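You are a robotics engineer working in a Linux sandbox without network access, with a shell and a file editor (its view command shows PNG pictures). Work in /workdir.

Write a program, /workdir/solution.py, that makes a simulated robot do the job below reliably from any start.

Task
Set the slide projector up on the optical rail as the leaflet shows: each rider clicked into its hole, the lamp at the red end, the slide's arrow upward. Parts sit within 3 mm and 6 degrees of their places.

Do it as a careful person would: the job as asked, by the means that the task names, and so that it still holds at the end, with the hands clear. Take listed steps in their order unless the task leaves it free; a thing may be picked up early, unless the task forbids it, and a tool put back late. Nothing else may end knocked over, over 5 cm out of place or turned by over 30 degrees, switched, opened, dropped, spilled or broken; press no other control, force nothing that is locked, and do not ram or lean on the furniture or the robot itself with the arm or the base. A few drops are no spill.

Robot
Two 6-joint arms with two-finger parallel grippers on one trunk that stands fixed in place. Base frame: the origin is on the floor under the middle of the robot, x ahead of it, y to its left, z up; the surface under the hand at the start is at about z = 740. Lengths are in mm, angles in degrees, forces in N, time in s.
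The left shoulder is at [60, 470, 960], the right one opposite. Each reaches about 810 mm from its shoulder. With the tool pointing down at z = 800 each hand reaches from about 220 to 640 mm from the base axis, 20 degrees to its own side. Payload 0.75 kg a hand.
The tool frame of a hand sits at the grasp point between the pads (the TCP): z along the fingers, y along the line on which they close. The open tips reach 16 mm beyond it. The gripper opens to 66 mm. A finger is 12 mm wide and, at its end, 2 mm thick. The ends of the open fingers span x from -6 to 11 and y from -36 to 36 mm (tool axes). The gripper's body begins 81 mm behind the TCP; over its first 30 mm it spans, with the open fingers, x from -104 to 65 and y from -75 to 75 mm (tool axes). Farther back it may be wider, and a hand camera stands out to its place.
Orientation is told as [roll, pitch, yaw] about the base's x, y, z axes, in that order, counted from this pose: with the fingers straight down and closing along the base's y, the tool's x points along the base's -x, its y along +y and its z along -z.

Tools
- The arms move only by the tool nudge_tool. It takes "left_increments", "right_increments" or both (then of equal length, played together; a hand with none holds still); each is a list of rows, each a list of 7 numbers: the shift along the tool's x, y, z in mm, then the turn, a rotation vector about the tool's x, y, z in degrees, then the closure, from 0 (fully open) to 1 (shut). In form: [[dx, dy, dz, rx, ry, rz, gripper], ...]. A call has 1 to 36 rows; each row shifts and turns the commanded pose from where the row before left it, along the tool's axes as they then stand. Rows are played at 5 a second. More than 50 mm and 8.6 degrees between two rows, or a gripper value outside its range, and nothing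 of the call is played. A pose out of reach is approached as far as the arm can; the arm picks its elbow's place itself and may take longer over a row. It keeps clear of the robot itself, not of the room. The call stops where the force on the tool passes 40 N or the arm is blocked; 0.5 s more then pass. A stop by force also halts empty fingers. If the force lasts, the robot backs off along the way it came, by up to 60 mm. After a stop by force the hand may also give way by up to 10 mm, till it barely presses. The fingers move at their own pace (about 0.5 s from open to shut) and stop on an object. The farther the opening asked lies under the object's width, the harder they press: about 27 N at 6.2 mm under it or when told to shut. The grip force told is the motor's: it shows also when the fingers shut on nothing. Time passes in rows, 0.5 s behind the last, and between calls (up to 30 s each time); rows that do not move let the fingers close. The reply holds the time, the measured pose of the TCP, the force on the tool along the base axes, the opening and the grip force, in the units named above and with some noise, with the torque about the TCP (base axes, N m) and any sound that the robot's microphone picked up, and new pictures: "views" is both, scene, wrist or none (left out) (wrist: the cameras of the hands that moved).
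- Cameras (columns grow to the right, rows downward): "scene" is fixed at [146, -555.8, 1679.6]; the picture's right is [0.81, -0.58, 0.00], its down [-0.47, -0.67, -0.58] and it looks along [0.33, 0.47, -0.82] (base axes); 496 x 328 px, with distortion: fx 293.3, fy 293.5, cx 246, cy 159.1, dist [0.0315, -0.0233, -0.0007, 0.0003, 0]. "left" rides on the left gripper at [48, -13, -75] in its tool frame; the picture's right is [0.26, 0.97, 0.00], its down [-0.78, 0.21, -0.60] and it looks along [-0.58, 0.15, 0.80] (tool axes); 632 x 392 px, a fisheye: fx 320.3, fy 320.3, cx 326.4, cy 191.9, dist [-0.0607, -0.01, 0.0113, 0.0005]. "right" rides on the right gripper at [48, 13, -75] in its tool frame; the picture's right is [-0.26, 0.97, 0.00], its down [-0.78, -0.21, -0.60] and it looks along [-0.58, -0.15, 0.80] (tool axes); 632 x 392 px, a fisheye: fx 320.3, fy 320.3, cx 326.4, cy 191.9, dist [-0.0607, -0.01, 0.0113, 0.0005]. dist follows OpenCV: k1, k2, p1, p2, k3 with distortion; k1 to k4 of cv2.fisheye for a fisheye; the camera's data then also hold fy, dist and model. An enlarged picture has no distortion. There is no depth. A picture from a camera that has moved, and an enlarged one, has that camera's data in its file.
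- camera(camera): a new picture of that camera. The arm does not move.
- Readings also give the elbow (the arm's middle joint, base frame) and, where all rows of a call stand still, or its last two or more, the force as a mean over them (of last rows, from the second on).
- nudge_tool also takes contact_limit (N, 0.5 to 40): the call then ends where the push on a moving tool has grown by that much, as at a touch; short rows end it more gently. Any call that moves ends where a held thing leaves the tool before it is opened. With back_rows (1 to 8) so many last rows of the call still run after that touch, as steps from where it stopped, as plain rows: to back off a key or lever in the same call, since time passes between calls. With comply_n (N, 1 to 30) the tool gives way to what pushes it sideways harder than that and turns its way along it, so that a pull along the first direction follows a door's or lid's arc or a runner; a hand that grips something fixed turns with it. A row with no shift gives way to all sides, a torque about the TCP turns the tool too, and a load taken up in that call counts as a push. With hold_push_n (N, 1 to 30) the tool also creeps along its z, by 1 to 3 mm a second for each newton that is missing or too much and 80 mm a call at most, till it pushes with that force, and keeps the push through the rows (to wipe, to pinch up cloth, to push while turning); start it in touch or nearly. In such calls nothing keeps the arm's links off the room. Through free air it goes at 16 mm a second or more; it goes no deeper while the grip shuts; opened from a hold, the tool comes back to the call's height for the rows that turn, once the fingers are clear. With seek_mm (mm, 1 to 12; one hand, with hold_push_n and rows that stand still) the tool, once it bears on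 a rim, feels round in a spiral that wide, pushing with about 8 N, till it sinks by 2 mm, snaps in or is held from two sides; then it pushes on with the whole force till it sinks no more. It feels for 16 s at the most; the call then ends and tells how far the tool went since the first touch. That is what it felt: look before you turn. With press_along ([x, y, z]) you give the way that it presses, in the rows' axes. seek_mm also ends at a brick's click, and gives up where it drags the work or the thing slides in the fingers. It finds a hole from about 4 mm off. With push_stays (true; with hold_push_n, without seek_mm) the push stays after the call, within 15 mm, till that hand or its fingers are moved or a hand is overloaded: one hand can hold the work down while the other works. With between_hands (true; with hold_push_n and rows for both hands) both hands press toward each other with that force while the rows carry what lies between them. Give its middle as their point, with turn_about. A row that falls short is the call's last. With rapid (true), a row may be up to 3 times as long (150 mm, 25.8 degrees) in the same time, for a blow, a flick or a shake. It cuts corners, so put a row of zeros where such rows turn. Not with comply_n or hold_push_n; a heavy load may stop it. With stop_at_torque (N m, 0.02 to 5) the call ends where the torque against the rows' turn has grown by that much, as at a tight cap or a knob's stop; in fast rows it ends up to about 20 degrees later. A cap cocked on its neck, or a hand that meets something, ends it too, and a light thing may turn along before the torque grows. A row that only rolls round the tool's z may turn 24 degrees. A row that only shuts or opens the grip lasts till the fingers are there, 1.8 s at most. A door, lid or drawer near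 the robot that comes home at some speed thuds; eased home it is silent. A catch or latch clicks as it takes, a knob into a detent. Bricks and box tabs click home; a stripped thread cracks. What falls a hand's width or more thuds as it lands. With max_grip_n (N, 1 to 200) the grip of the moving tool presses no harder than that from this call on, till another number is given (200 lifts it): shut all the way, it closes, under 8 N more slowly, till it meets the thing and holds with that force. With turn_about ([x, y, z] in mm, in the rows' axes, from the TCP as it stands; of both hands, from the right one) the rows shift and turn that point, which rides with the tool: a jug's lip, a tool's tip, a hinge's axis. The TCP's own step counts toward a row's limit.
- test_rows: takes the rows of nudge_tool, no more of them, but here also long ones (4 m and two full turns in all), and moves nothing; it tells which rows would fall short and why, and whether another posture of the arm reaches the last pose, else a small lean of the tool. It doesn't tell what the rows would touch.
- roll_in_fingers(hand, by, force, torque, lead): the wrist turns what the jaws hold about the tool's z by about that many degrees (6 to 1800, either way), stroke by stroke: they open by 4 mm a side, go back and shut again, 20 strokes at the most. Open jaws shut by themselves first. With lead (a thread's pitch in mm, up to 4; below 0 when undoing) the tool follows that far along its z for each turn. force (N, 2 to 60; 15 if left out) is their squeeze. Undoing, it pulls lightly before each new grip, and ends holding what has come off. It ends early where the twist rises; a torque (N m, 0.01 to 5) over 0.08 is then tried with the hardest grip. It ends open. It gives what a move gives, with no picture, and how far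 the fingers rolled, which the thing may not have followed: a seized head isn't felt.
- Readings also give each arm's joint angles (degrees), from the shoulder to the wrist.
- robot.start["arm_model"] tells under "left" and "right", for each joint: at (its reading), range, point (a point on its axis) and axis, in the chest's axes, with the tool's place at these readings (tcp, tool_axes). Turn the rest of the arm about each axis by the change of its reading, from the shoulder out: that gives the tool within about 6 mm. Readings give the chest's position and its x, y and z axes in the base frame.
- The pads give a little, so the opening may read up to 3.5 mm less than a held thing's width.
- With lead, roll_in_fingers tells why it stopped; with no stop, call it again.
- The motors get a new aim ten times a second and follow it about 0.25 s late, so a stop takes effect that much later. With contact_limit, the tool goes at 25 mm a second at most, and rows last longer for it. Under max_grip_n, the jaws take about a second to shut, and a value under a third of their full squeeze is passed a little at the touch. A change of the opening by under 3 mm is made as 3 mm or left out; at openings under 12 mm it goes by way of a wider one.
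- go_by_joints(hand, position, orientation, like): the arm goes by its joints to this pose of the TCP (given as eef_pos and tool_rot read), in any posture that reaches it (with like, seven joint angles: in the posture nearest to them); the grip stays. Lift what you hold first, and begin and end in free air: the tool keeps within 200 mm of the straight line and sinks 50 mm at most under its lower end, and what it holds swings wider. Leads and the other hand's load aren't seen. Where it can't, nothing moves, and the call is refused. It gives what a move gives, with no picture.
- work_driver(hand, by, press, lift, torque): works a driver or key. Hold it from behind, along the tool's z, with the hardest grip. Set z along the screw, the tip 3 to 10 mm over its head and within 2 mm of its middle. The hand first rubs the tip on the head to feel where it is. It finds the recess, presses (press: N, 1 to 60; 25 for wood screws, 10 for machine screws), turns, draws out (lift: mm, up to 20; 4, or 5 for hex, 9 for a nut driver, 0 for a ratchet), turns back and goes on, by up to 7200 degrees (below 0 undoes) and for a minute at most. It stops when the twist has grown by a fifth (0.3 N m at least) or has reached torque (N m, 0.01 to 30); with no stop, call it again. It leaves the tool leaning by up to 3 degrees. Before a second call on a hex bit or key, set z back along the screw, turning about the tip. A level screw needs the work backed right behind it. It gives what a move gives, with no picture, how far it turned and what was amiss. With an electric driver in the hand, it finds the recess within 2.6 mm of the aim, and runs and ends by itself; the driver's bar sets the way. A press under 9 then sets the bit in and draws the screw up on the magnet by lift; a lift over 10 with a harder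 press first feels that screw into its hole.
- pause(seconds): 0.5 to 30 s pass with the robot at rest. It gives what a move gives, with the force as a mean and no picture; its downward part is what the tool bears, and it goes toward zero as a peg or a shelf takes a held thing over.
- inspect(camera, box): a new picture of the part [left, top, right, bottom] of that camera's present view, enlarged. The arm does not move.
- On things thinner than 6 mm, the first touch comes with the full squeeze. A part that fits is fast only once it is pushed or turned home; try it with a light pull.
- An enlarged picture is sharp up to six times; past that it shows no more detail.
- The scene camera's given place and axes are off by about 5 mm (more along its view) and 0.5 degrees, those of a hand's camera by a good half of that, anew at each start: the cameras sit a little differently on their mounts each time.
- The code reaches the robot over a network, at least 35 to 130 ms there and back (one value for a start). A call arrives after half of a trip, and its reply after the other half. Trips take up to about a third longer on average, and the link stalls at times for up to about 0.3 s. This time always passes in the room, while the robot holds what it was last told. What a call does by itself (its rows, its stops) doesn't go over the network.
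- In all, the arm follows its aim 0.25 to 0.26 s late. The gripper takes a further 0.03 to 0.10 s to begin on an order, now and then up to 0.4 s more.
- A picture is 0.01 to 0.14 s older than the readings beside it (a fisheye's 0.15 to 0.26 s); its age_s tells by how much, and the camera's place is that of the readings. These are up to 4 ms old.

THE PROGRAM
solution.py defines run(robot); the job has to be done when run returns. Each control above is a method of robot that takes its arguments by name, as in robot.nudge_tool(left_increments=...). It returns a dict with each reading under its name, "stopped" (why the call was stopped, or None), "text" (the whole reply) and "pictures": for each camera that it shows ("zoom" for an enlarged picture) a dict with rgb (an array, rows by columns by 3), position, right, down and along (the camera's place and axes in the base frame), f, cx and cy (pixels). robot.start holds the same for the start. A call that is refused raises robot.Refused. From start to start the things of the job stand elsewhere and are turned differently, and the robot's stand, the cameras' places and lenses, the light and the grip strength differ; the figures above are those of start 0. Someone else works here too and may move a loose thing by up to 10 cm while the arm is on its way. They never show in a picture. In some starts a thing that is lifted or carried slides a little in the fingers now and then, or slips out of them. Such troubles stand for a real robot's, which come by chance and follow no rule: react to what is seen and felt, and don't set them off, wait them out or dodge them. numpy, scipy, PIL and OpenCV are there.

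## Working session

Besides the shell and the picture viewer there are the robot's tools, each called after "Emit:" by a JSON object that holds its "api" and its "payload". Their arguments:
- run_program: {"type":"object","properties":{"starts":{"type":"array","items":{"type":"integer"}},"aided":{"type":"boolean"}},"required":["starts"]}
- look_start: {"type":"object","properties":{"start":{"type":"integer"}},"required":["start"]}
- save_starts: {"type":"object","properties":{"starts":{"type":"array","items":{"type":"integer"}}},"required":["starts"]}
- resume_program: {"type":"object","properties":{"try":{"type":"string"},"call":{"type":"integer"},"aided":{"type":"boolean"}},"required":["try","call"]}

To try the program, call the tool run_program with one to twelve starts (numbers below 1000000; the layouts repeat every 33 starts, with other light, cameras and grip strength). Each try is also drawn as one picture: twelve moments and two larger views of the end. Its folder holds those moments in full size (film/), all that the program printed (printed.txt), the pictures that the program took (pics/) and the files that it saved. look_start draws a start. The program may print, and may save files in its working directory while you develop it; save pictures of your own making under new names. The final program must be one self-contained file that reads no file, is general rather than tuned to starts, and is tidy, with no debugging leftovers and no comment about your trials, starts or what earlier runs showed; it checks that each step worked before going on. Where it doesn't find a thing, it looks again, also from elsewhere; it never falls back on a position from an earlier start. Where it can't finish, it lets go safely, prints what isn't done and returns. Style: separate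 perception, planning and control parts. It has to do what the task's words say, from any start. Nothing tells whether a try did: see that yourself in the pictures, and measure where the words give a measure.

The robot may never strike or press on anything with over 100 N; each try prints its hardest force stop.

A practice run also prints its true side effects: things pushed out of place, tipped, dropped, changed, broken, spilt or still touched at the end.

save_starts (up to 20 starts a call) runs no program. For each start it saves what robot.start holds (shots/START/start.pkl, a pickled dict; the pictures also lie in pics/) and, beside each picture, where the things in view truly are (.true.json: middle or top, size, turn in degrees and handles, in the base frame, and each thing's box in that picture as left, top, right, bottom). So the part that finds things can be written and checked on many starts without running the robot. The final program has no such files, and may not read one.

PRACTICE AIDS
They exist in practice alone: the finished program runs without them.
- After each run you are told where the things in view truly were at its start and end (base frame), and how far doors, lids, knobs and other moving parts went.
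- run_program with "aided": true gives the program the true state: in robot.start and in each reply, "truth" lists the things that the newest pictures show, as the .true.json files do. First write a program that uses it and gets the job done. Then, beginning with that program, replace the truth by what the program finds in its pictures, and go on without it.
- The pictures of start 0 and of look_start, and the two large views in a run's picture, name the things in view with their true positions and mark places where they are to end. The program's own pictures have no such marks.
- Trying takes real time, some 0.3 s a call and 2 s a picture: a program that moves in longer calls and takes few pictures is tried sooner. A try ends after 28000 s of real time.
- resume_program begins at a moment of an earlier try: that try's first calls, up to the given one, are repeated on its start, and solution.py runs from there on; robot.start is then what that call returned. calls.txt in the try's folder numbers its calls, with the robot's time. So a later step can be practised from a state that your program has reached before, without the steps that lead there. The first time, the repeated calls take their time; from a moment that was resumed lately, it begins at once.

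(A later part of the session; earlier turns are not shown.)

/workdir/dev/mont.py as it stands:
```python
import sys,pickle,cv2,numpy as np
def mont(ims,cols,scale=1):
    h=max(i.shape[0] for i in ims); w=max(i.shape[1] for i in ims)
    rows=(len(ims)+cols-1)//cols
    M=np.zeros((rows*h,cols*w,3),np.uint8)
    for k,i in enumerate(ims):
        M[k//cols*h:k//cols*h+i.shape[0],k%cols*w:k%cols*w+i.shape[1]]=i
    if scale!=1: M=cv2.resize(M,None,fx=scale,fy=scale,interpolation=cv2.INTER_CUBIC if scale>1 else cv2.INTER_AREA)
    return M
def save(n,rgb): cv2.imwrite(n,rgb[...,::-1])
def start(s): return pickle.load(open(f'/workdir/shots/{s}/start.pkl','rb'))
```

View /workdir/tmp/a.png

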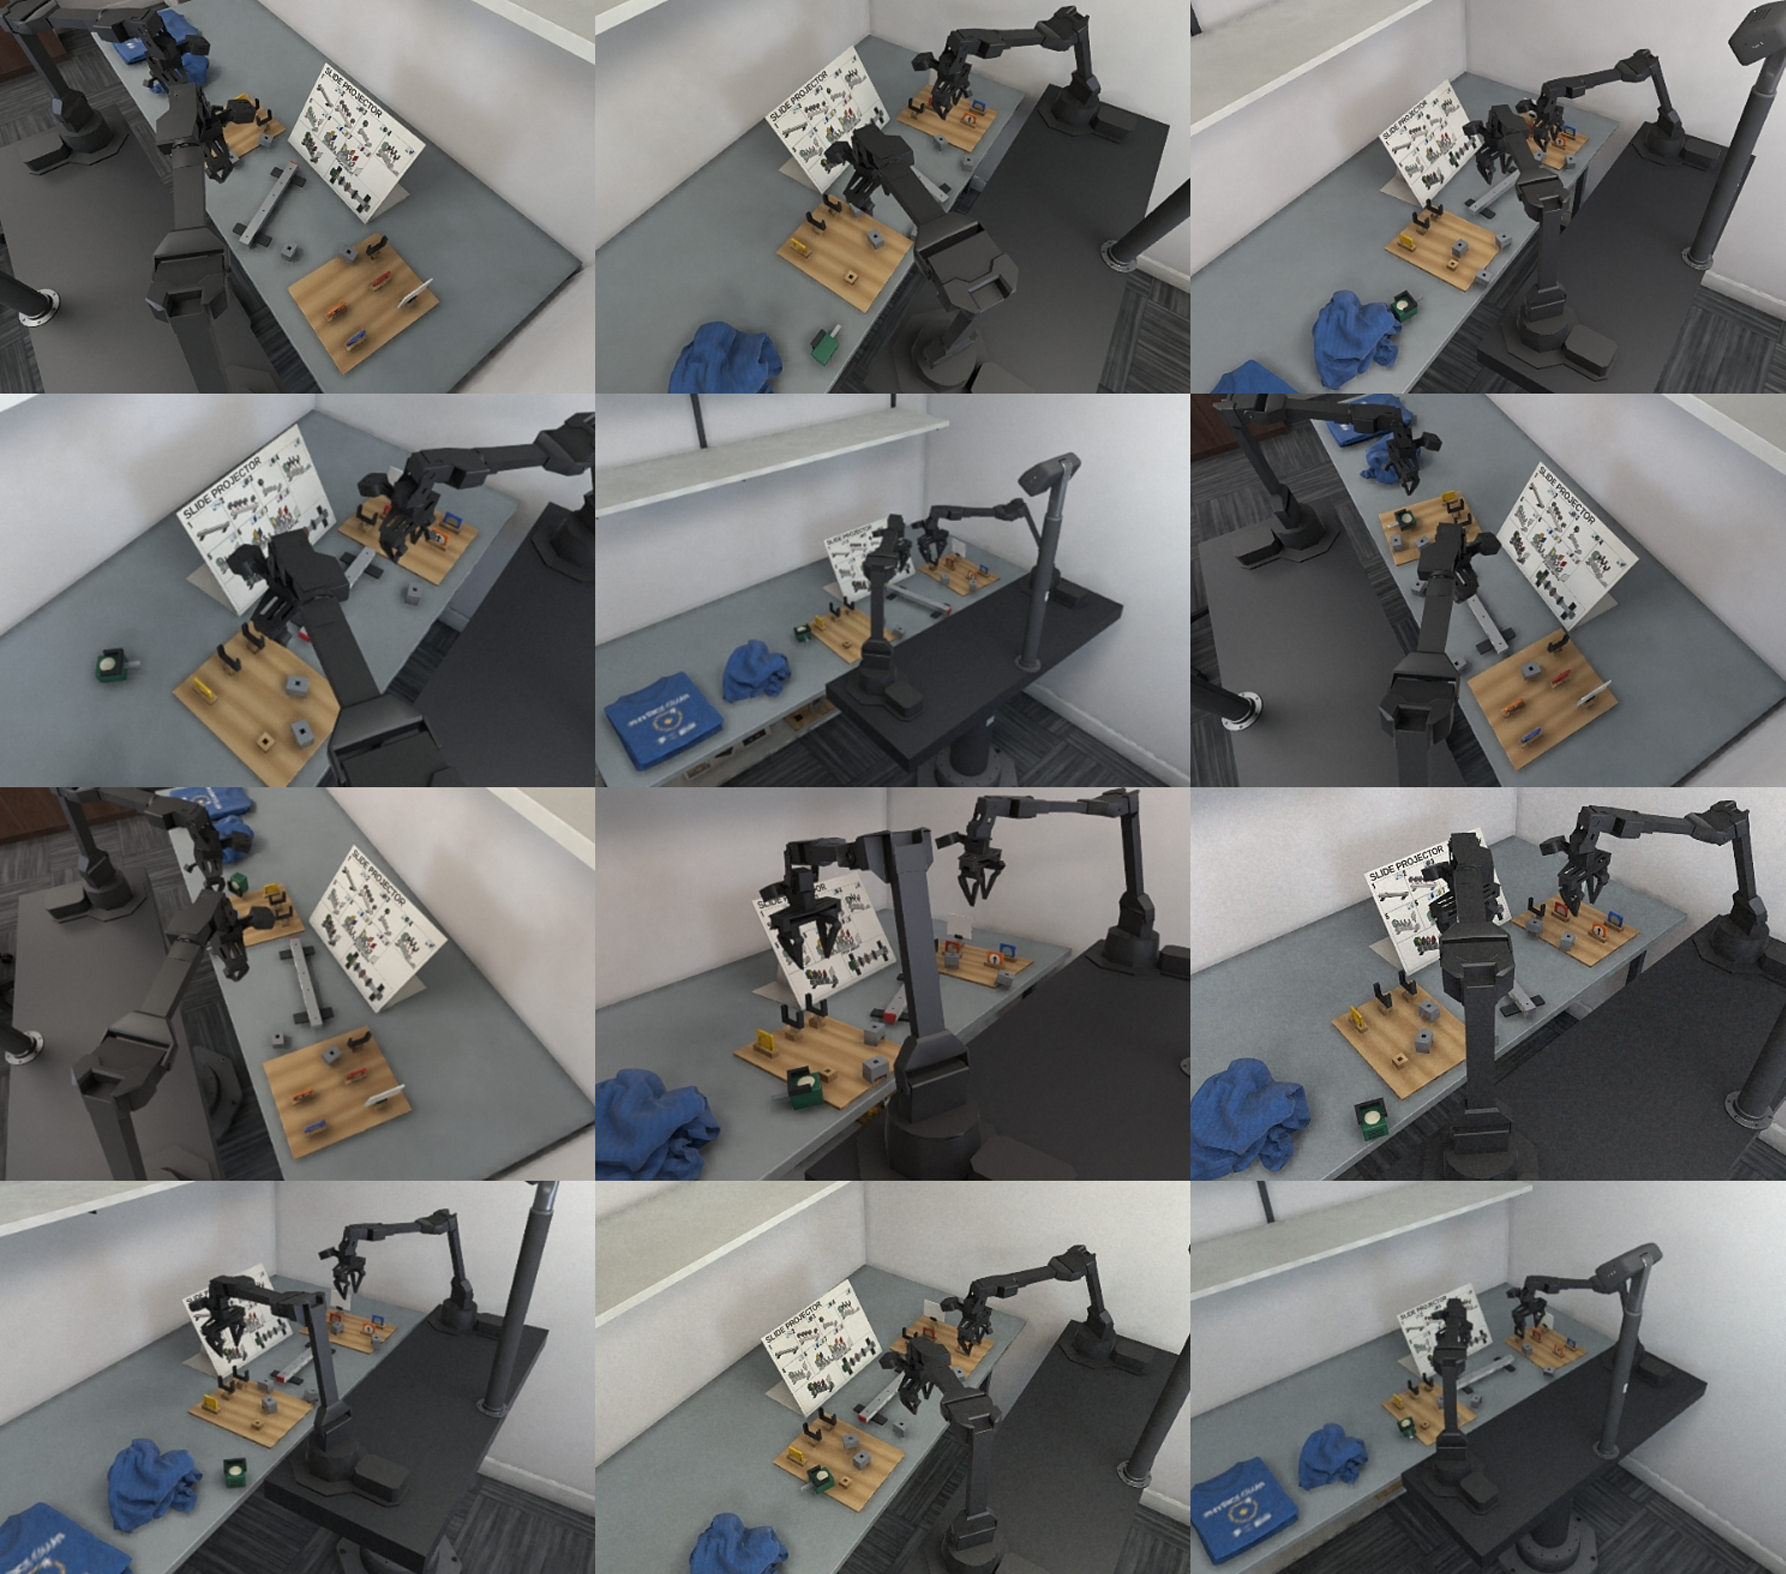

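View /workdir/tmp/b.png

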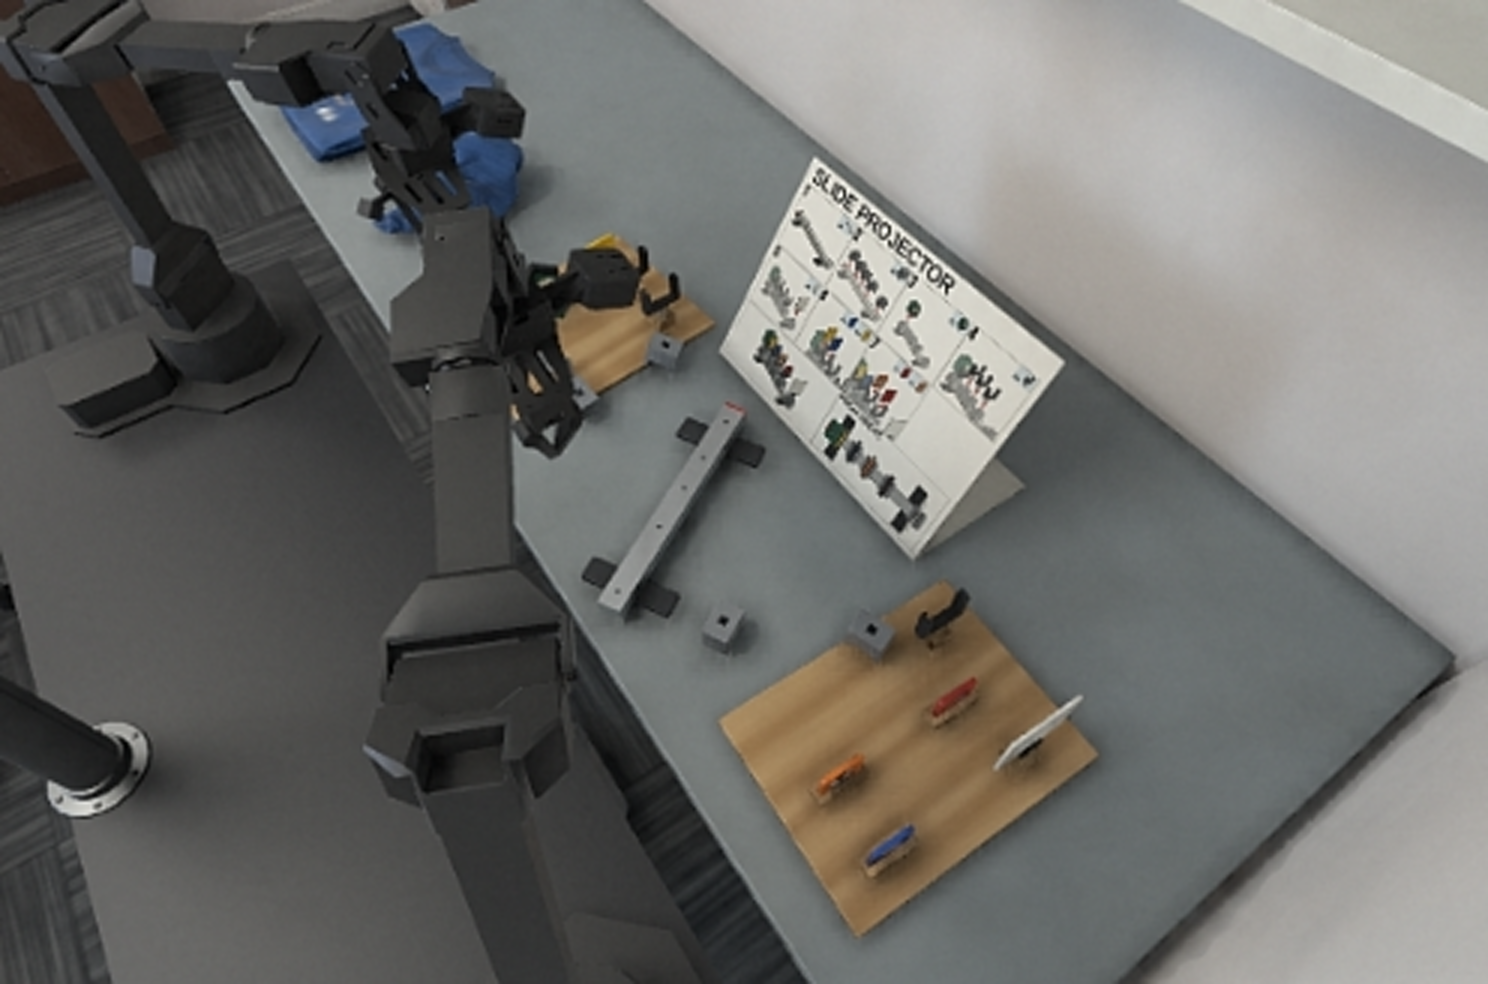

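View /workdir/tmp/c.png

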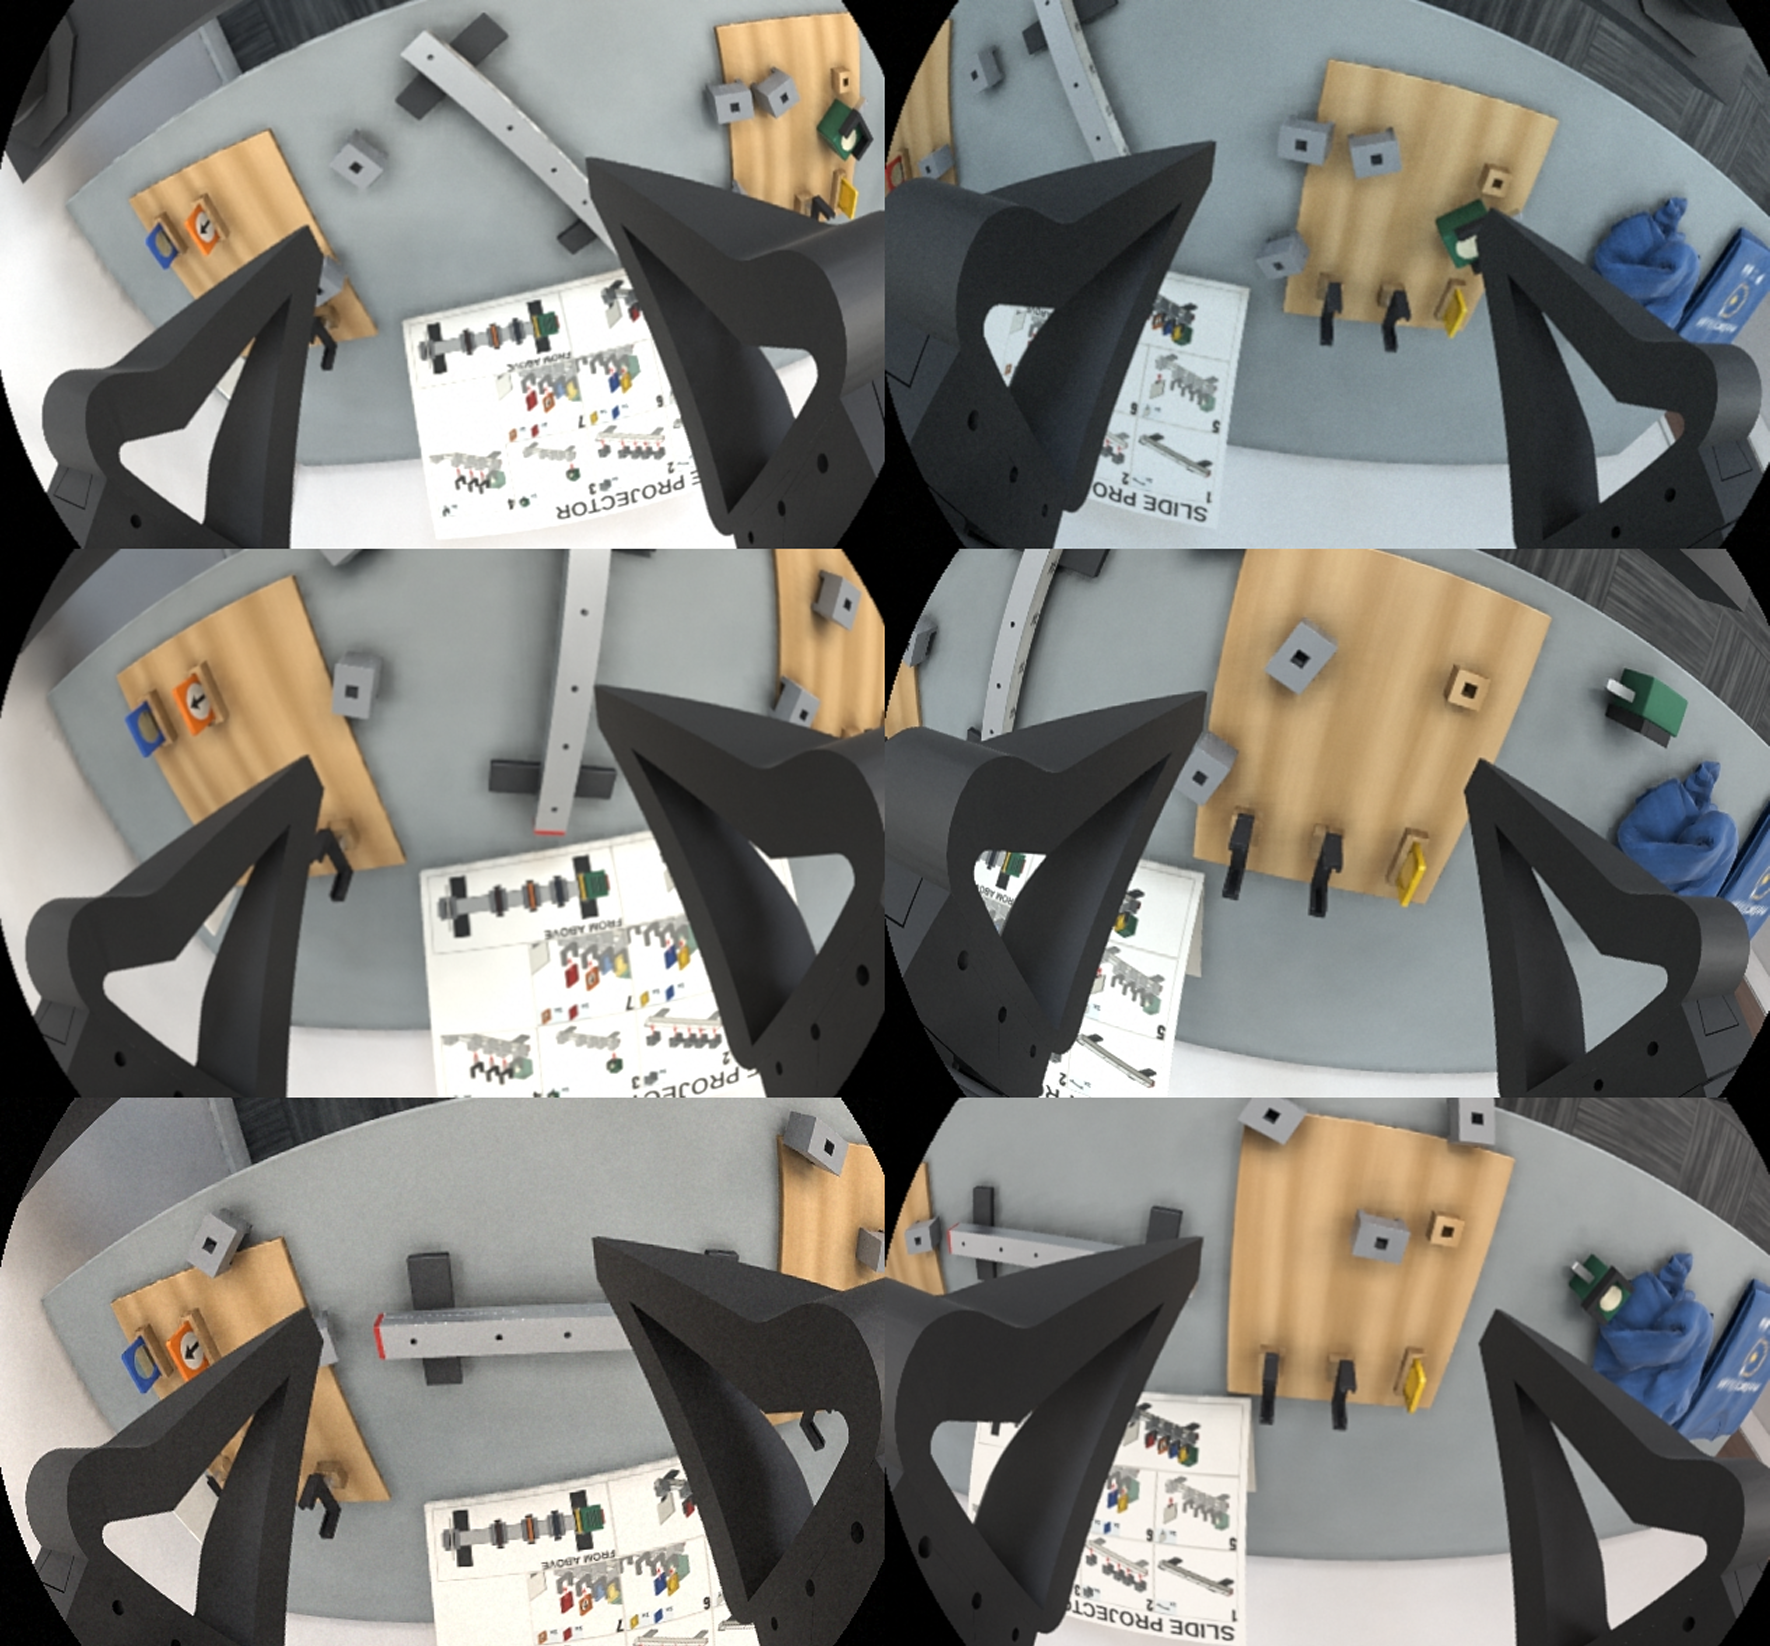

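```bash
cd /workdir/dev; cat >> mont.py <<'E'
import json,glob
def truth(s):
    T={}
    for f in glob.glob(f'/workdir/shots/{s}/pics/*.true.json'):
        for t in json.load(open(f))['things']:
            T[(t['name'],tuple(t.get('centre',t.get('top',[]))))]=t
    return list(T.values())
E
python3 -c "
from mont import *
import collections
names=collections.Counter(t['name'] for s in range(33) for t in truth(s)); print(names)
for n in ['optical rail','green lamp house']:
  print(n)
  for s in range(33):
    for t in truth(s):
      if t['name']==n: print(s,*[int(x) for x in t['centre']],t['size'],t['yaw'],t['tilt'],t['foot_top_z'],{k:v for k,v in t.items() if k not in ('name','centre','size','yaw','tilt','foot_top_z','box')})
for n in names:
  if n in ['optical rail','green lamp house']: continue
  L=[t for s in range(33) for t in truth(s) if t['name']==n]
  A=np.array([t['centre']+t['size']+[t['yaw'],t['tilt']] for t in L]); print(n,len(L),A.min(0),A.max(0))
"
```

```text
Counter({'grey rider': 165, 'black mount holder': 99, 'optical rail': 33, 'green lamp house': 33, 'white screen': 33, 'yellow filter': 33, 'blue condenser lens': 33, 'orange arrow slide': 33, 'left optics parts board': 33, 'red projection lens': 31, 'right optics parts board': 2})
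optical rail
0 425 -17 757 [329.0, 120.0, 34.0] -151.0 0 [740.0, 774.0] {}
1 422 2 757 [329.0, 120.0, 34.0] 164.0 0 [740.0, 774.0] {}
2 486 -27 757 [329.0, 120.0, 34.0] 82.0 0 [740.0, 774.0] {}
3 476 -41 757 [329.0, 120.0, 34.0] -86.0 0 [740.0, 774.0] {}
4 428 -72 757 [329.0, 120.0, 34.0] 12.0 0 [740.0, 774.0] {}
5 425 4 757 [329.0, 120.0, 34.0] -91.0 0 [740.0, 774.0] {}
6 551 -36 757 [329.0, 120.0, 34.0] -100.0 0 [740.0, 774.0] {}
7 504 -81 757 [329.0, 120.0, 34.0] -69.0 0 [740.0, 774.0] {}
8 478 -2 757 [329.0, 120.0, 34.0] 162.0 0 [740.0, 774.0] {}
9 465 -39 757 [329.0, 120.0, 34.0] -88.0 0 [740.0, 774.0] {}
10 573 23 757 [329.0, 120.0, 34.0] -92.0 0 [740.0, 774.0] {}
11 480 -29 757 [329.0, 120.0, 34.0] -92.0 0 [740.0, 774.0] {}
12 440 -11 757 [329.0, 120.0, 34.0] -178.0 0 [740.0, 774.0] {}
13 433 -127 757 [329.0, 120.0, 34.0] 141.0 0 [740.0, 774.0] {}
14 416 -43 757 [329.0, 120.0, 34.0] 139.0 0 [740.0, 774.0] {}
15 534 7 757 [329.0, 120.0, 34.0] -171.0 0 [740.0, 774.0] {}
16 500 25 757 [329.0, 120.0, 34.0] -91.0 0 [740.0, 774.0] {}
17 428 -33 757 [329.0, 120.0, 34.0] -89.0 0 [740.0, 774.0] {}
18 427 -57 757 [329.0, 120.0, 34.0] 146.0 0 [740.0, 774.0] {}
19 413 -39 757 [329.0, 120.0, 34.0] 84.0 0 [740.0, 774.0] {}
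20 500 14 757 [329.0, 120.0, 34.0] -80.0 0 [740.0, 774.0] {}
21 525 11 757 [329.0, 120.0, 34.0] 13.0 0 [740.0, 774.0] {}
22 455 -21 757 [329.0, 120.0, 34.0] -95.0 0 [740.0, 774.0] {}
23 539 40 757 [329.0, 120.0, 34.0] -132.0 0 [740.0, 774.0] {}
24 537 11 757 [329.0, 120.0, 34.0] -84.0 0 [740.0, 774.0] {}
25 471 64 757 [329.0, 120.0, 34.0] 160.0 0 [740.0, 774.0] {}
26 487 4 757 [329.0, 120.0, 34.0] 51.0 0 [740.0, 774.0] {}
27 472 7 757 [329.0, 120.0, 34.0] -92.0 0 [740.0, 774.0] {}
28 470 -30 757 [329.0, 120.0, 34.0] -96.0 0 [740.0, 774.0] {}
29 474 -94 757 [329.0, 120.0, 34.0] 173.0 0 [740.0, 774.0] {}
30 428 67 757 [329.0, 120.0, 34.0] 1.0 0 [740.0, 774.0] {}
31 516 11 757 [329.0, 120.0, 34.0] 180.0 0 [740.0, 774.0] {}
32 496 -35 757 [329.0, 120.0, 34.0] -93.0 0 [740.0, 774.0] {}
green lamp house
0 451 409 776 [54.0, 60.0, 92.0] 137.0 90 [749.0, 803.0] {}
1 309 575 768 [54.0, 60.0, 92.0] 0.0 90 [735.0, 801.0] {}
2 445 555 767 [54.0, 60.0, 92.0] 70.0 90 [740.0, 794.0] {}
3 742 441 767 [54.0, 60.0, 92.0] 46.0 90 [740.0, 794.0] {}
4 536 461 767 [54.0, 60.0, 92.0] -13.0 90 [740.0, 794.0] {}
5 357 420 784 [54.0, 60.0, 92.0] -90.0 90 [747.0, 820.0] {}
6 474 403 795 [54.0, 60.0, 92.0] -150.0 0 [749.0, 841.0] {}
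7 396 420 771 [54.0, 60.0, 92.0] 90.0 83 [735.0, 807.0] {}
8 342 522 767 [54.0, 60.0, 92.0] 88.0 90 [740.0, 794.0] {}
9 307 558 767 [54.0, 60.0, 92.0] 132.0 90 [740.0, 794.0] {}
10 541 466 776 [54.0, 60.0, 92.0] 77.0 90 [749.0, 803.0] {}
11 392 431 773 [54.0, 60.0, 92.0] 90.0 85 [736.0, 811.0] {}
12 525 178 771 [54.0, 60.0, 92.0] -81.0 85 [736.0, 805.0] {}
13 334 321 795 [54.0, 60.0, 92.0] -114.0 0 [749.0, 841.0] {}
14 507 575 767 [54.0, 60.0, 92.0] 113.0 90 [740.0, 794.0] {}
15 508 472 795 [54.0, 60.0, 92.0] -82.0 0 [749.0, 841.0] {}
16 571 503 767 [54.0, 60.0, 92.0] 180.0 90 [740.0, 794.0] {}
17 335 391 776 [54.0, 60.0, 92.0] -84.0 90 [749.0, 803.0] {}
18 436 543 767 [54.0, 60.0, 92.0] 79.0 90 [740.0, 794.0] {}
19 440 553 767 [54.0, 60.0, 92.0] -42.0 90 [740.0, 794.0] {}
20 636 526 767 [54.0, 60.0, 92.0] 56.0 90 [740.0, 794.0] {}
21 573 248 776 [54.0, 60.0, 92.0] -68.0 90 [749.0, 803.0] {}
22 632 567 767 [54.0, 60.0, 92.0] 77.0 90 [740.0, 794.0] {}
23 768 321 767 [54.0, 60.0, 92.0] -161.0 90 [740.0, 794.0] {}
24 427 460 795 [54.0, 60.0, 92.0] -111.0 0 [749.0, 841.0] {}
25 360 487 770 [54.0, 60.0, 92.0] 88.0 77 [732.0, 809.0] {}
26 475 458 776 [54.0, 60.0, 92.0] 81.0 90 [749.0, 803.0] {}
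27 577 510 769 [54.0, 60.0, 92.0] 42.0 79 [733.0, 805.0] {}
28 476 545 767 [54.0, 60.0, 92.0] 113.0 90 [740.0, 794.0] {}
29 467 286 776 [54.0, 60.0, 92.0] 79.0 90 [749.0, 803.0] {}
30 545 643 767 [54.0, 60.0, 92.0] -121.0 90 [740.0, 794.0] {}
31 410 495 767 [54.0, 60.0, 92.0] 164.0 90 [740.0, 794.0] {}
32 352 536 767 [54.0, 60.0, 92.0] 118.0 90 [740.0, 794.0] {}
black mount holder 99 [ 525. -421.  787.   14.   60.   76.  -97.    0.] [695. 380. 787.  14.  60.  76. -81.   0.]
white screen 33 [ 526. -576.  805.   12.   90.  112.  -94.    0.] [ 674. -382.  805.   12.   90.  112.  -83.    0.]
yellow filter 33 [525. 300. 774.   6.  50.  50. -97.   0.] [653. 460. 774.   6.  50.  50. -81.   0.]
blue condenser lens 33 [ 351. -573.  774.    6.   50.   50.  -94.    0.] [ 499. -382.  774.    6.   50.   50.  -83.    0.]
orange arrow slide 33 [ 356. -493.  774.    6.   50.   50.  -94.    0.] [ 501. -302.  774.    6.   50.   50.  -83.    0.]
red projection lens 31 [ 505. -496.  774.    6.   50.   50.  -94.    0.] [ 651. -302.  774.    6.   50.   50.  -83.    0.]
grey rider 165 [ 268. -374.  756.   32.   44.   38. -180.    0.] [613. 439. 768.  32.  44.  38. 179.  90.]
left optics parts board 33 [426. 219. 753. 250. 320.  27. -97.   0.] [553. 386. 753. 250. 320.  27. -81.   0.]
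right optics parts board 2 [ 453. -379.  753.  250.  320.   27.  -92.    0.] [ 520. -325.  753.  250.  320.   27.  -90.    0.]
```

```bash
cd /workdir; cat > solution.py <<'E'
import numpy as np, cv2, os, sys
def run(robot):
    print(os.getcwd(), sys.version, os.cpu_count())
    print([a for a in dir(robot) if not a.startswith('_')])
    r=robot.inspect(camera='scene',box=[235,45,360,190])
    print(r['text']); print({k:(v if k!='rgb' else v.shape) for k,v in r['pictures']['zoom'].items()})
    r=robot.inspect(camera='right',box=[280,190,460,300])
    print({k:(v if k!='rgb' else v.shape) for k,v in r['pictures']['zoom'].items()})
    r=robot.inspect(camera='right',box=[280,270,500,392])
    r=robot.inspect(camera='right',box=[340,220,480,320])
    r=robot.inspect(camera='left',box=[380,120,480,220])
    r=robot.inspect(camera='right',box=[90,130,190,200])
    print(r['text']); print({k:(v if k!='rgb' else v.shape) for k,v in r['pictures']['zoom'].items()})
    print(r.get('truth'))
E
```

```text
(no output)
```

Emit:
{"api": "run_program", "payload": {"starts": [0], "aided": true}}

```text
start 0: the program ran to its end; ended at 0 s after 6 calls; force stops 0; side effects: none; picture: runs/004_start0/film.png
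truly, at the start (base frame, mm): optical rail middle [425.0, -17.0, 757.0], turned -151.0 degrees; green lamp house middle [451.0, 409.0, 776.0], turned 137.0 degrees; black mount holder middle [584.0, 272.0, 787.0], turned -85.0 degrees; black mount holder middle [578.0, 347.0, 787.0], turned -85.0 degrees; black mount holder middle [572.0, -329.0, 787.0], turned -92.0 degrees; white screen middle [552.0, -484.0, 805.0], turned -92.0 degrees; yellow filter middle [571.0, 426.0, 774.0], turned -85.0 degrees; blue condenser lens middle [377.0, -477.0, 774.0], turned -92.0 degrees; orange arrow slide middle [380.0, -397.0, 774.0], turned -92.0 degrees; red projection lens middle [530.0, -403.0, 774.0], turned -92.0 degrees; grey rider middle [407.0, 201.0, 763.0], turned -172.0 degrees; grey rider middle [546.0, 208.0, 763.0], turned 41.0 degrees; grey rider middle [402.0, 266.0, 768.0], turned -153.0 degrees; grey rider middle [378.0, -188.0, 759.0], turned -62.0 degrees; grey rider middle [505.0, -295.0, 768.0], turned -161.0 degrees; left optics parts board middle [478.0, 338.0, 753.0], turned -85.0 degrees
truly, at the end (base frame, mm): optical rail middle [425.0, -17.0, 757.0], turned -151.0 degrees; green lamp house middle [451.0, 409.0, 776.0], turned 137.0 degrees; black mount holder middle [584.0, 272.0, 787.0], turned -85.0 degrees; black mount holder middle [578.0, 347.0, 787.0], turned -85.0 degrees; black mount holder middle [572.0, -329.0, 787.0], turned -92.0 degrees; white screen middle [552.0, -484.0, 805.0], turned -92.0 degrees; yellow filter middle [571.0, 426.0, 774.0], turned -85.0 degrees; blue condenser lens middle [377.0, -477.0, 774.0], turned -92.0 degrees; orange arrow slide middle [380.0, -397.0, 774.0], turned -92.0 degrees; red projection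 lens middle [530.0, -403.0, 774.0], turned -92.0 degrees; grey rider middle [407.0, 201.0, 763.0], turned -172.0 degrees; grey rider middle [546.0, 208.0, 763.0], turned 41.0 degrees; grey rider middle [402.0, 266.0, 768.0], turned -153.0 degrees; grey rider middle [378.0, -188.0, 759.0], turned -62.0 degrees; grey rider middle [505.0, -295.0, 768.0], turned -161.0 degrees; left optics parts board middle [478.0, 338.0, 753.0], turned -85.0 degrees
), 'down': array([ 0.7817, -0.1919,  0.5934]), 'along': array([ 0.5704, -0.1647, -0.8047]), 'f': 1204.9, 'cx': 1185.8, 'cy': 451.2, 'age_s': 0.21, 'rgb': (632, 632, 3)}
[{'name': 'optical rail', 'centre': [425.0, -17.0, 757.0], 'size': [329.0, 120.0, 34.0], 'yaw': -151.0, 'tilt': 0, 'foot_top_z': [740.0, 774.0]}, {'name': 'green lamp house', 'centre': [451.0, 409.0, 776.0], 'size': [54.0, 60.0, 92.0], 'yaw': 137.0, 'tilt': 90, 'foot_top_z': [749.0, 803.0]}, {'name': 'black mount holder', 'centre': [584.0, 272.0, 787.0], 'size': [14.0, 60.0, 76.0], 'yaw': -85.0, 'tilt': 0, 'foot_top_z': [749.0, 825.0]}, {'name': 'black mount holder', 'centre': [578.0, 347.0, 787.0], 'size': [14.0, 60.0, 76.0], 'yaw': -85.0, 'tilt': 0, 'foot_top_z': [749.0, 825.0]}, {'name': 'black mount holder', 'centre': [572.0, -329.0, 787.0], 'size': [14.0, 60.0, 76.0], 'yaw': -92.0, 'tilt': 0, 'foot_top_z': [749.0, 825.0]}, {'name': 'white screen', 'centre': [552.0, -484.0, 805.0], 'size': [12.0, 90.0, 112.0], 'yaw': -92.0, 'tilt': 0, 'foot_top_z': [749.0, 861.0]}, {'name': 'yellow filter', 'centre': [571.0, 426.0, 774.0], 'size': [6.0, 50.0, 50.0], 'yaw': -85.0, 'tilt': 0, 'foot_top_z': [749.0, 799.0]}, {'name': 'blue condenser lens', 'centre': [377.0, -477.0, 774.0], 'size': [6.0, 50.0, 50.0], 'yaw': -92.0, 'tilt': 0, 'foot_top_z': [749.0, 799.0]}, {'name':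 'orange arrow slide', 'centre': [380.0, -397.0, 774.0], 'size': [6.0, 50.0, 50.0], 'yaw': -92.0, 'tilt': 0, 'foot_top_z': [749.0, 799.0]}, {'name': 'red projection lens', 'centre': [530.0, -403.0, 774.0], 'size': [6.0, 50.0, 50.0], 'yaw': -92.0, 'tilt': 0, 'foot_top_z': [749.0, 799.0]}, {'name': 'grey rider', 'centre': [407.0, 201.0, 763.0], 'size': [32.0, 44.0, 38.0], 'yaw': -172.0, 'tilt': 14, 'foot_top_z': [740.0, 787.0]}, {'name': 'grey rider', 'centre': [546.0, 208.0, 763.0], 'size': [32.0, 44.0, 38.0], 'yaw': 41.0, 'tilt': 14, 'foot_top_z': [740.0, 787.0]}, {'name': 'grey rider', 'centre': [402.0, 266.0, 768.0], 'size': [32.0, 44.0, 38.0], 'yaw': -153.0, 'tilt': 0, 'foot_top_z': [749.0, 787.0]}, {'name': 'grey rider', 'centre': [378.0, -188.0, 759.0], 'size': [32.0, 44.0, 38.0], 'yaw': -62.0, 'tilt': 0, 'foot_top_z': [740.0, 778.0]}, {'name': 'grey rider', 'centre': [505.0, -295.0, 768.0], 'size': [32.0, 44.0, 38.0], 'yaw': -161.0, 'tilt': 0, 'foot_top_z': [749.0, 787.0]}, {'name': 'left optics parts board', 'centre': [478.0, 338.0, 753.0], 'size': [250.0, 320.0, 27.0], 'yaw': -85.0, 'tilt': 0, 'foot_top_z': [740.0, 767.0]}]
```

```bash
cd /workdir; ls -R runs/004_start0; cut -c1-400 runs/004_start0/printed.txt | head -20; cat runs/004_start0/calls.txt; cd dev; python3 -c "
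from mont import *
fs=sorted(glob.glob('../runs/004_start0/pics/*zoom*.png'))
ims=[cv2.imread(f)[...,::-1] for f in fs]
ims=[ims[0]]+[i[::-1,::-1] for i in ims[1:]]
save('../tmp/a.png',mont(ims,3))
for s in range(33):
  print(s,[( *[int(x) for x in t['centre']],int(t['yaw']),t['tilt']) for t in truth(s) if t['name']=='grey rider'])
"
```

```text
runs/004_start0:
calls.txt
film
film.png
pics
printed.txt
solution.py

runs/004_start0/film:
00_0s.png
01_0s.png
02_0s.png
03_0s.png
04_0s.png
05_0s.png
06_0s.png
07_0s.png
08_0s.png
09_0s.png
10_0s.png
11_0s.png

runs/004_start0/pics:
000_left.json
000_left.png
000_right.json
000_right.png
000_scene.json
000_scene.png
001_zoom.json
001_zoom.png
002_zoom.json
002_zoom.png
003_zoom.json
003_zoom.png
004_zoom.json
004_zoom.png
005_zoom.json
005_zoom.png
006_zoom.json
006_zoom.png
/workdir/runs/004_start0 3.13.15 (main, Aug  5 2026, 12:25:43) [GCC 15.3.0] 2
['Refused', 'start']
2.25 times; it has an f, cx and cy of its own
{'position': array([ 146. , -555.8, 1679.6]), 'right': array([ 0.815 , -0.5794,  0.    ]), 'down': array([-0.4734, -0.666 , -0.5765]), 'along': array([ 0.334 ,  0.4698, -0.8171]), 'f': 659.0, 'cx': 132.7, 'cy': 254.7, 'age_s': 0.076, 'rgb': (324, 496, 3)}
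{'position': array([ 232.6,  -57.9, 1159.8]), 'right': array([ 0.2522,  0.9675, -0.0189]), 'down': array([ 0.7816, -0.1922,  0.5934]), 'along': array([ 0.5705, -0.1644, -0.8047]), 'f': 1009.0, 'cx': 154.5, 'cy': 125.8, 'age_s': 0.191, 'rgb': (632, 632, 3)}
3.76 times; it has an f, cx and cy of its own
{'position': array([ 232.5,  -57.9, 1159.9]), 'right': array([ 0.2522,  0.9675, -0.0193]), 'down': array([ 0.7817, -0.1919,  0.5934]), 'along': array([ 0.5704, -0.1647, -0.8047]), 'f': 1204.9, 'cx': 1185.8, 'cy': 451.2, 'age_s': 0.21, 'rgb': (632, 632, 3)}
[{'name': 'optical rail', 'centre': [425.0, -17.0, 757.0], 'size': [329.0, 120.0, 34.0], 'yaw': -151.0, 'tilt': 0, 'foot_top_z': [740.0, 774.0]}, {'name': 'green lamp house', 'centre': [451.0, 409.0, 776.0], 'size': [54.0, 60.0, 92.0], 'yaw': 137.0, 'tilt': 90, 'foot_top_z': [749.0, 803.0]}, {'name': 'black mount holder', 'centre': [584.0, 272.0, 787.0], 'size': [14.0, 60.0, 76.0], 'yaw': -85.0, '
1 0.1 s inspect
2 0.1 s inspect
3 0.2 s inspect
4 0.3 s inspect
5 0.4 s inspect
6 0.4 s inspect
0 [(407, 201, 763, -172, 14), (546, 208, 763, 41, 14), (402, 266, 768, -153, 0), (378, -188, 759, -62, 0), (505, -295, 768, -161, 0)]
1 [(280, 189, 759, 12, 0), (483, 223, 768, -115, 0), (371, 280, 768, -113, 0), (277, -139, 759, -159, 0), (402, -173, 759, 64, 0)]
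2 [(344, 193, 768, -25, 0), (443, 299, 768, 176, 0), (319, 357, 763, 99, 13), (346, -297, 763, 40, 14), (454, -253, 765, 176, 19)]
3 [(268, 149, 756, 51, 90), (397, 232, 768, -61, 0), (324, 307, 768, -116, 0), (326, -154, 759, -156, 0), (461, -300, 768, 51, 0)]
4 [(301, 157, 763, 112, 14), (401, 175, 768, 115, 0), (306, 271, 768, -54, 0), (335, -334, 768, 39, 0), (460, -277, 768, 57, 0)]
5 [(302, 158, 759, -51, 0), (383, 302, 768, -85, 0), (309, 350, 768, -14, 0), (289, -130, 759, 99, 0), (454, -245, 768, -101, 0)]
6 [(323, 197, 765, 85, 19), (509, 240, 768, 19, 0), (423, 293, 768, 3, 0), (403, -189, 759, -16, 0), (521, -292, 768, -74, 0)]
7 [(350, 69, 759, -154, 0), (418, 162, 768, 14, 0), (324, 272, 768, -15, 0), (331, -304, 763, -76, 14), (518, -328, 768, -60, 0)]
8 [(337, 184, 759, 74, 0), (499, 239, 768, 98, 0), (425, 313, 768, 36, 0), (449, -249, 768, 21, 0), (567, -231, 768, -74, 0)]
9 [(319, 146, 763, 161, 14), (475, 186, 768, 89, 0), (400, 269, 768, -115, 0), (298, -285, 768, -147, 0), (474, -298, 768, 168, 0)]
10 [(454, 147, 759, -99, 0), (549, 288, 768, 137, 0), (480, 327, 768, -13, 0), (418, -171, 763, 53, 14), (584, -231, 768, -75, 0)]
11 [(356, 121, 759, 28, 0), (438, 237, 768, 66, 0), (320, 267, 768, -170, 0), (292, -247, 763, -66, 20), (469, -283, 768, 75, 0)]
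12 [(370, 94, 759, 73, 0), (514, 251, 768, -102, 0), (383, 304, 768, -81, 0), (316, -149, 759, -95, 0), (403, -191, 759, 89, 0)]
13 [(306, 99, 765, -179, 19), (432, 100, 765, 3, 19), (352, 223, 768, -126, 0), (341, -358, 763, 8, 14), (451, -374, 768, -124, 0)]
14 [(321, 188, 768, 33, 0), (466, 187, 765, 1, 19), (293, 310, 765, -95, 19), (314, -281, 768, -169, 0), (469, -240, 768, -95, 0)]
15 [(394, 176, 759, 81, 0), (471, 320, 768, -170, 0), (372, 367, 763, 80, 14), (484, -202, 763, 36, 14), (613, -266, 768, 31, 0)]
16 [(364, 139, 759, -130, 0), (468, 236, 768, 134, 0), (377, 302, 768, -11, 0), (321, -336, 763, -67, 14), (428, -303, 768, 90, 0)]
17 [(300, 202, 763, -55, 14), (381, 177, 756, -114, 90), (356, 304, 768, 166, 0), (328, -145, 759, 17, 0), (456, -283, 768, -24, 0)]
18 [(355, 158, 765, 16, 19), (462, 214, 768, -105, 0), (339, 295, 768, 40, 0), (346, -279, 768, 99, 0), (450, -301, 768, -136, 0)]
19 [(319, 175, 768, 103, 0), (390, 169, 765, -175, 19), (364, 287, 768, 179, 0), (274, -285, 763, 85, 14), (472, -283, 768, 96, 0)]
20 [(353, 148, 759, -32, 0), (426, 279, 768, -89, 0), (370, 326, 768, -86, 0), (407, -317, 768, 82, 0), (477, -245, 768, 122, 0)]
21 [(431, 222, 764, -125, 13), (469, 329, 768, -109, 0), (383, 388, 765, 93, 19), (429, -146, 759, -127, 0), (565, -231, 768, -23, 0)]
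22 [(322, 158, 763, -157, 14), (443, 211, 768, -14, 0), (379, 257, 768, 79, 0), (327, -319, 768, 128, 0), (454, -265, 765, 163, 19)]
23 [(364, 346, 759, -6, 0), (475, 277, 768, 61, 0), (390, 439, 765, 112, 19), (435, -156, 763, -108, 22), (565, -219, 768, 39, 0)]
24 [(387, 186, 759, -180, 0), (484, 289, 768, -93, 0), (311, 350, 759, 2, 0), (323, -241, 763, 45, 14), (445, -251, 768, 91, 0)]
25 [(389, 228, 768, 56, 0), (510, 270, 768, 141, 0), (329, 393, 763, -108, 14), (369, -147, 759, 65, 0), (480, -231, 768, 19, 0)]
26 [(377, 216, 768, -43, 0), (446, 214, 768, -123, 0), (374, 401, 768, -94, 0), (363, -251, 768, 100, 0), (432, -200, 768, 93, 0)]
27 [(364, 212, 763, 35, 14), (506, 263, 768, 127, 0), (430, 283, 768, -52, 0), (327, -232, 763, 74, 14), (443, -273, 768, -179, 0)]
28 [(327, 219, 768, -71, 0), (450, 182, 768, 82, 0), (316, 285, 768, 157, 0), (281, -262, 763, 126, 14), (393, -262, 768, 5, 0)]
29 [(388, 92, 763, 29, 14), (498, 51, 759, -129, 0), (350, 184, 768, 152, 0), (318, -357, 759, 91, 0), (496, -288, 768, -143, 0)]
30 [(347, 173, 763, -121, 21), (469, 175, 759, 158, 0), (326, 307, 768, -88, 0), (333, -134, 759, -34, 0), (506, -279, 768, -3, 0)]
31 [(432, 135, 759, -114, 0), (540, 217, 768, 119, 0), (396, 303, 765, 83, 19), (477, -199, 763, 133, 19), (497, -279, 768, 40, 0)]
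32 [(362, 120, 759, -11, 0), (529, 236, 768, -13, 0), (322, 256, 763, 9, 19), (370, -163, 759, -172, 0), (440, -269, 768, 97, 0)]
```

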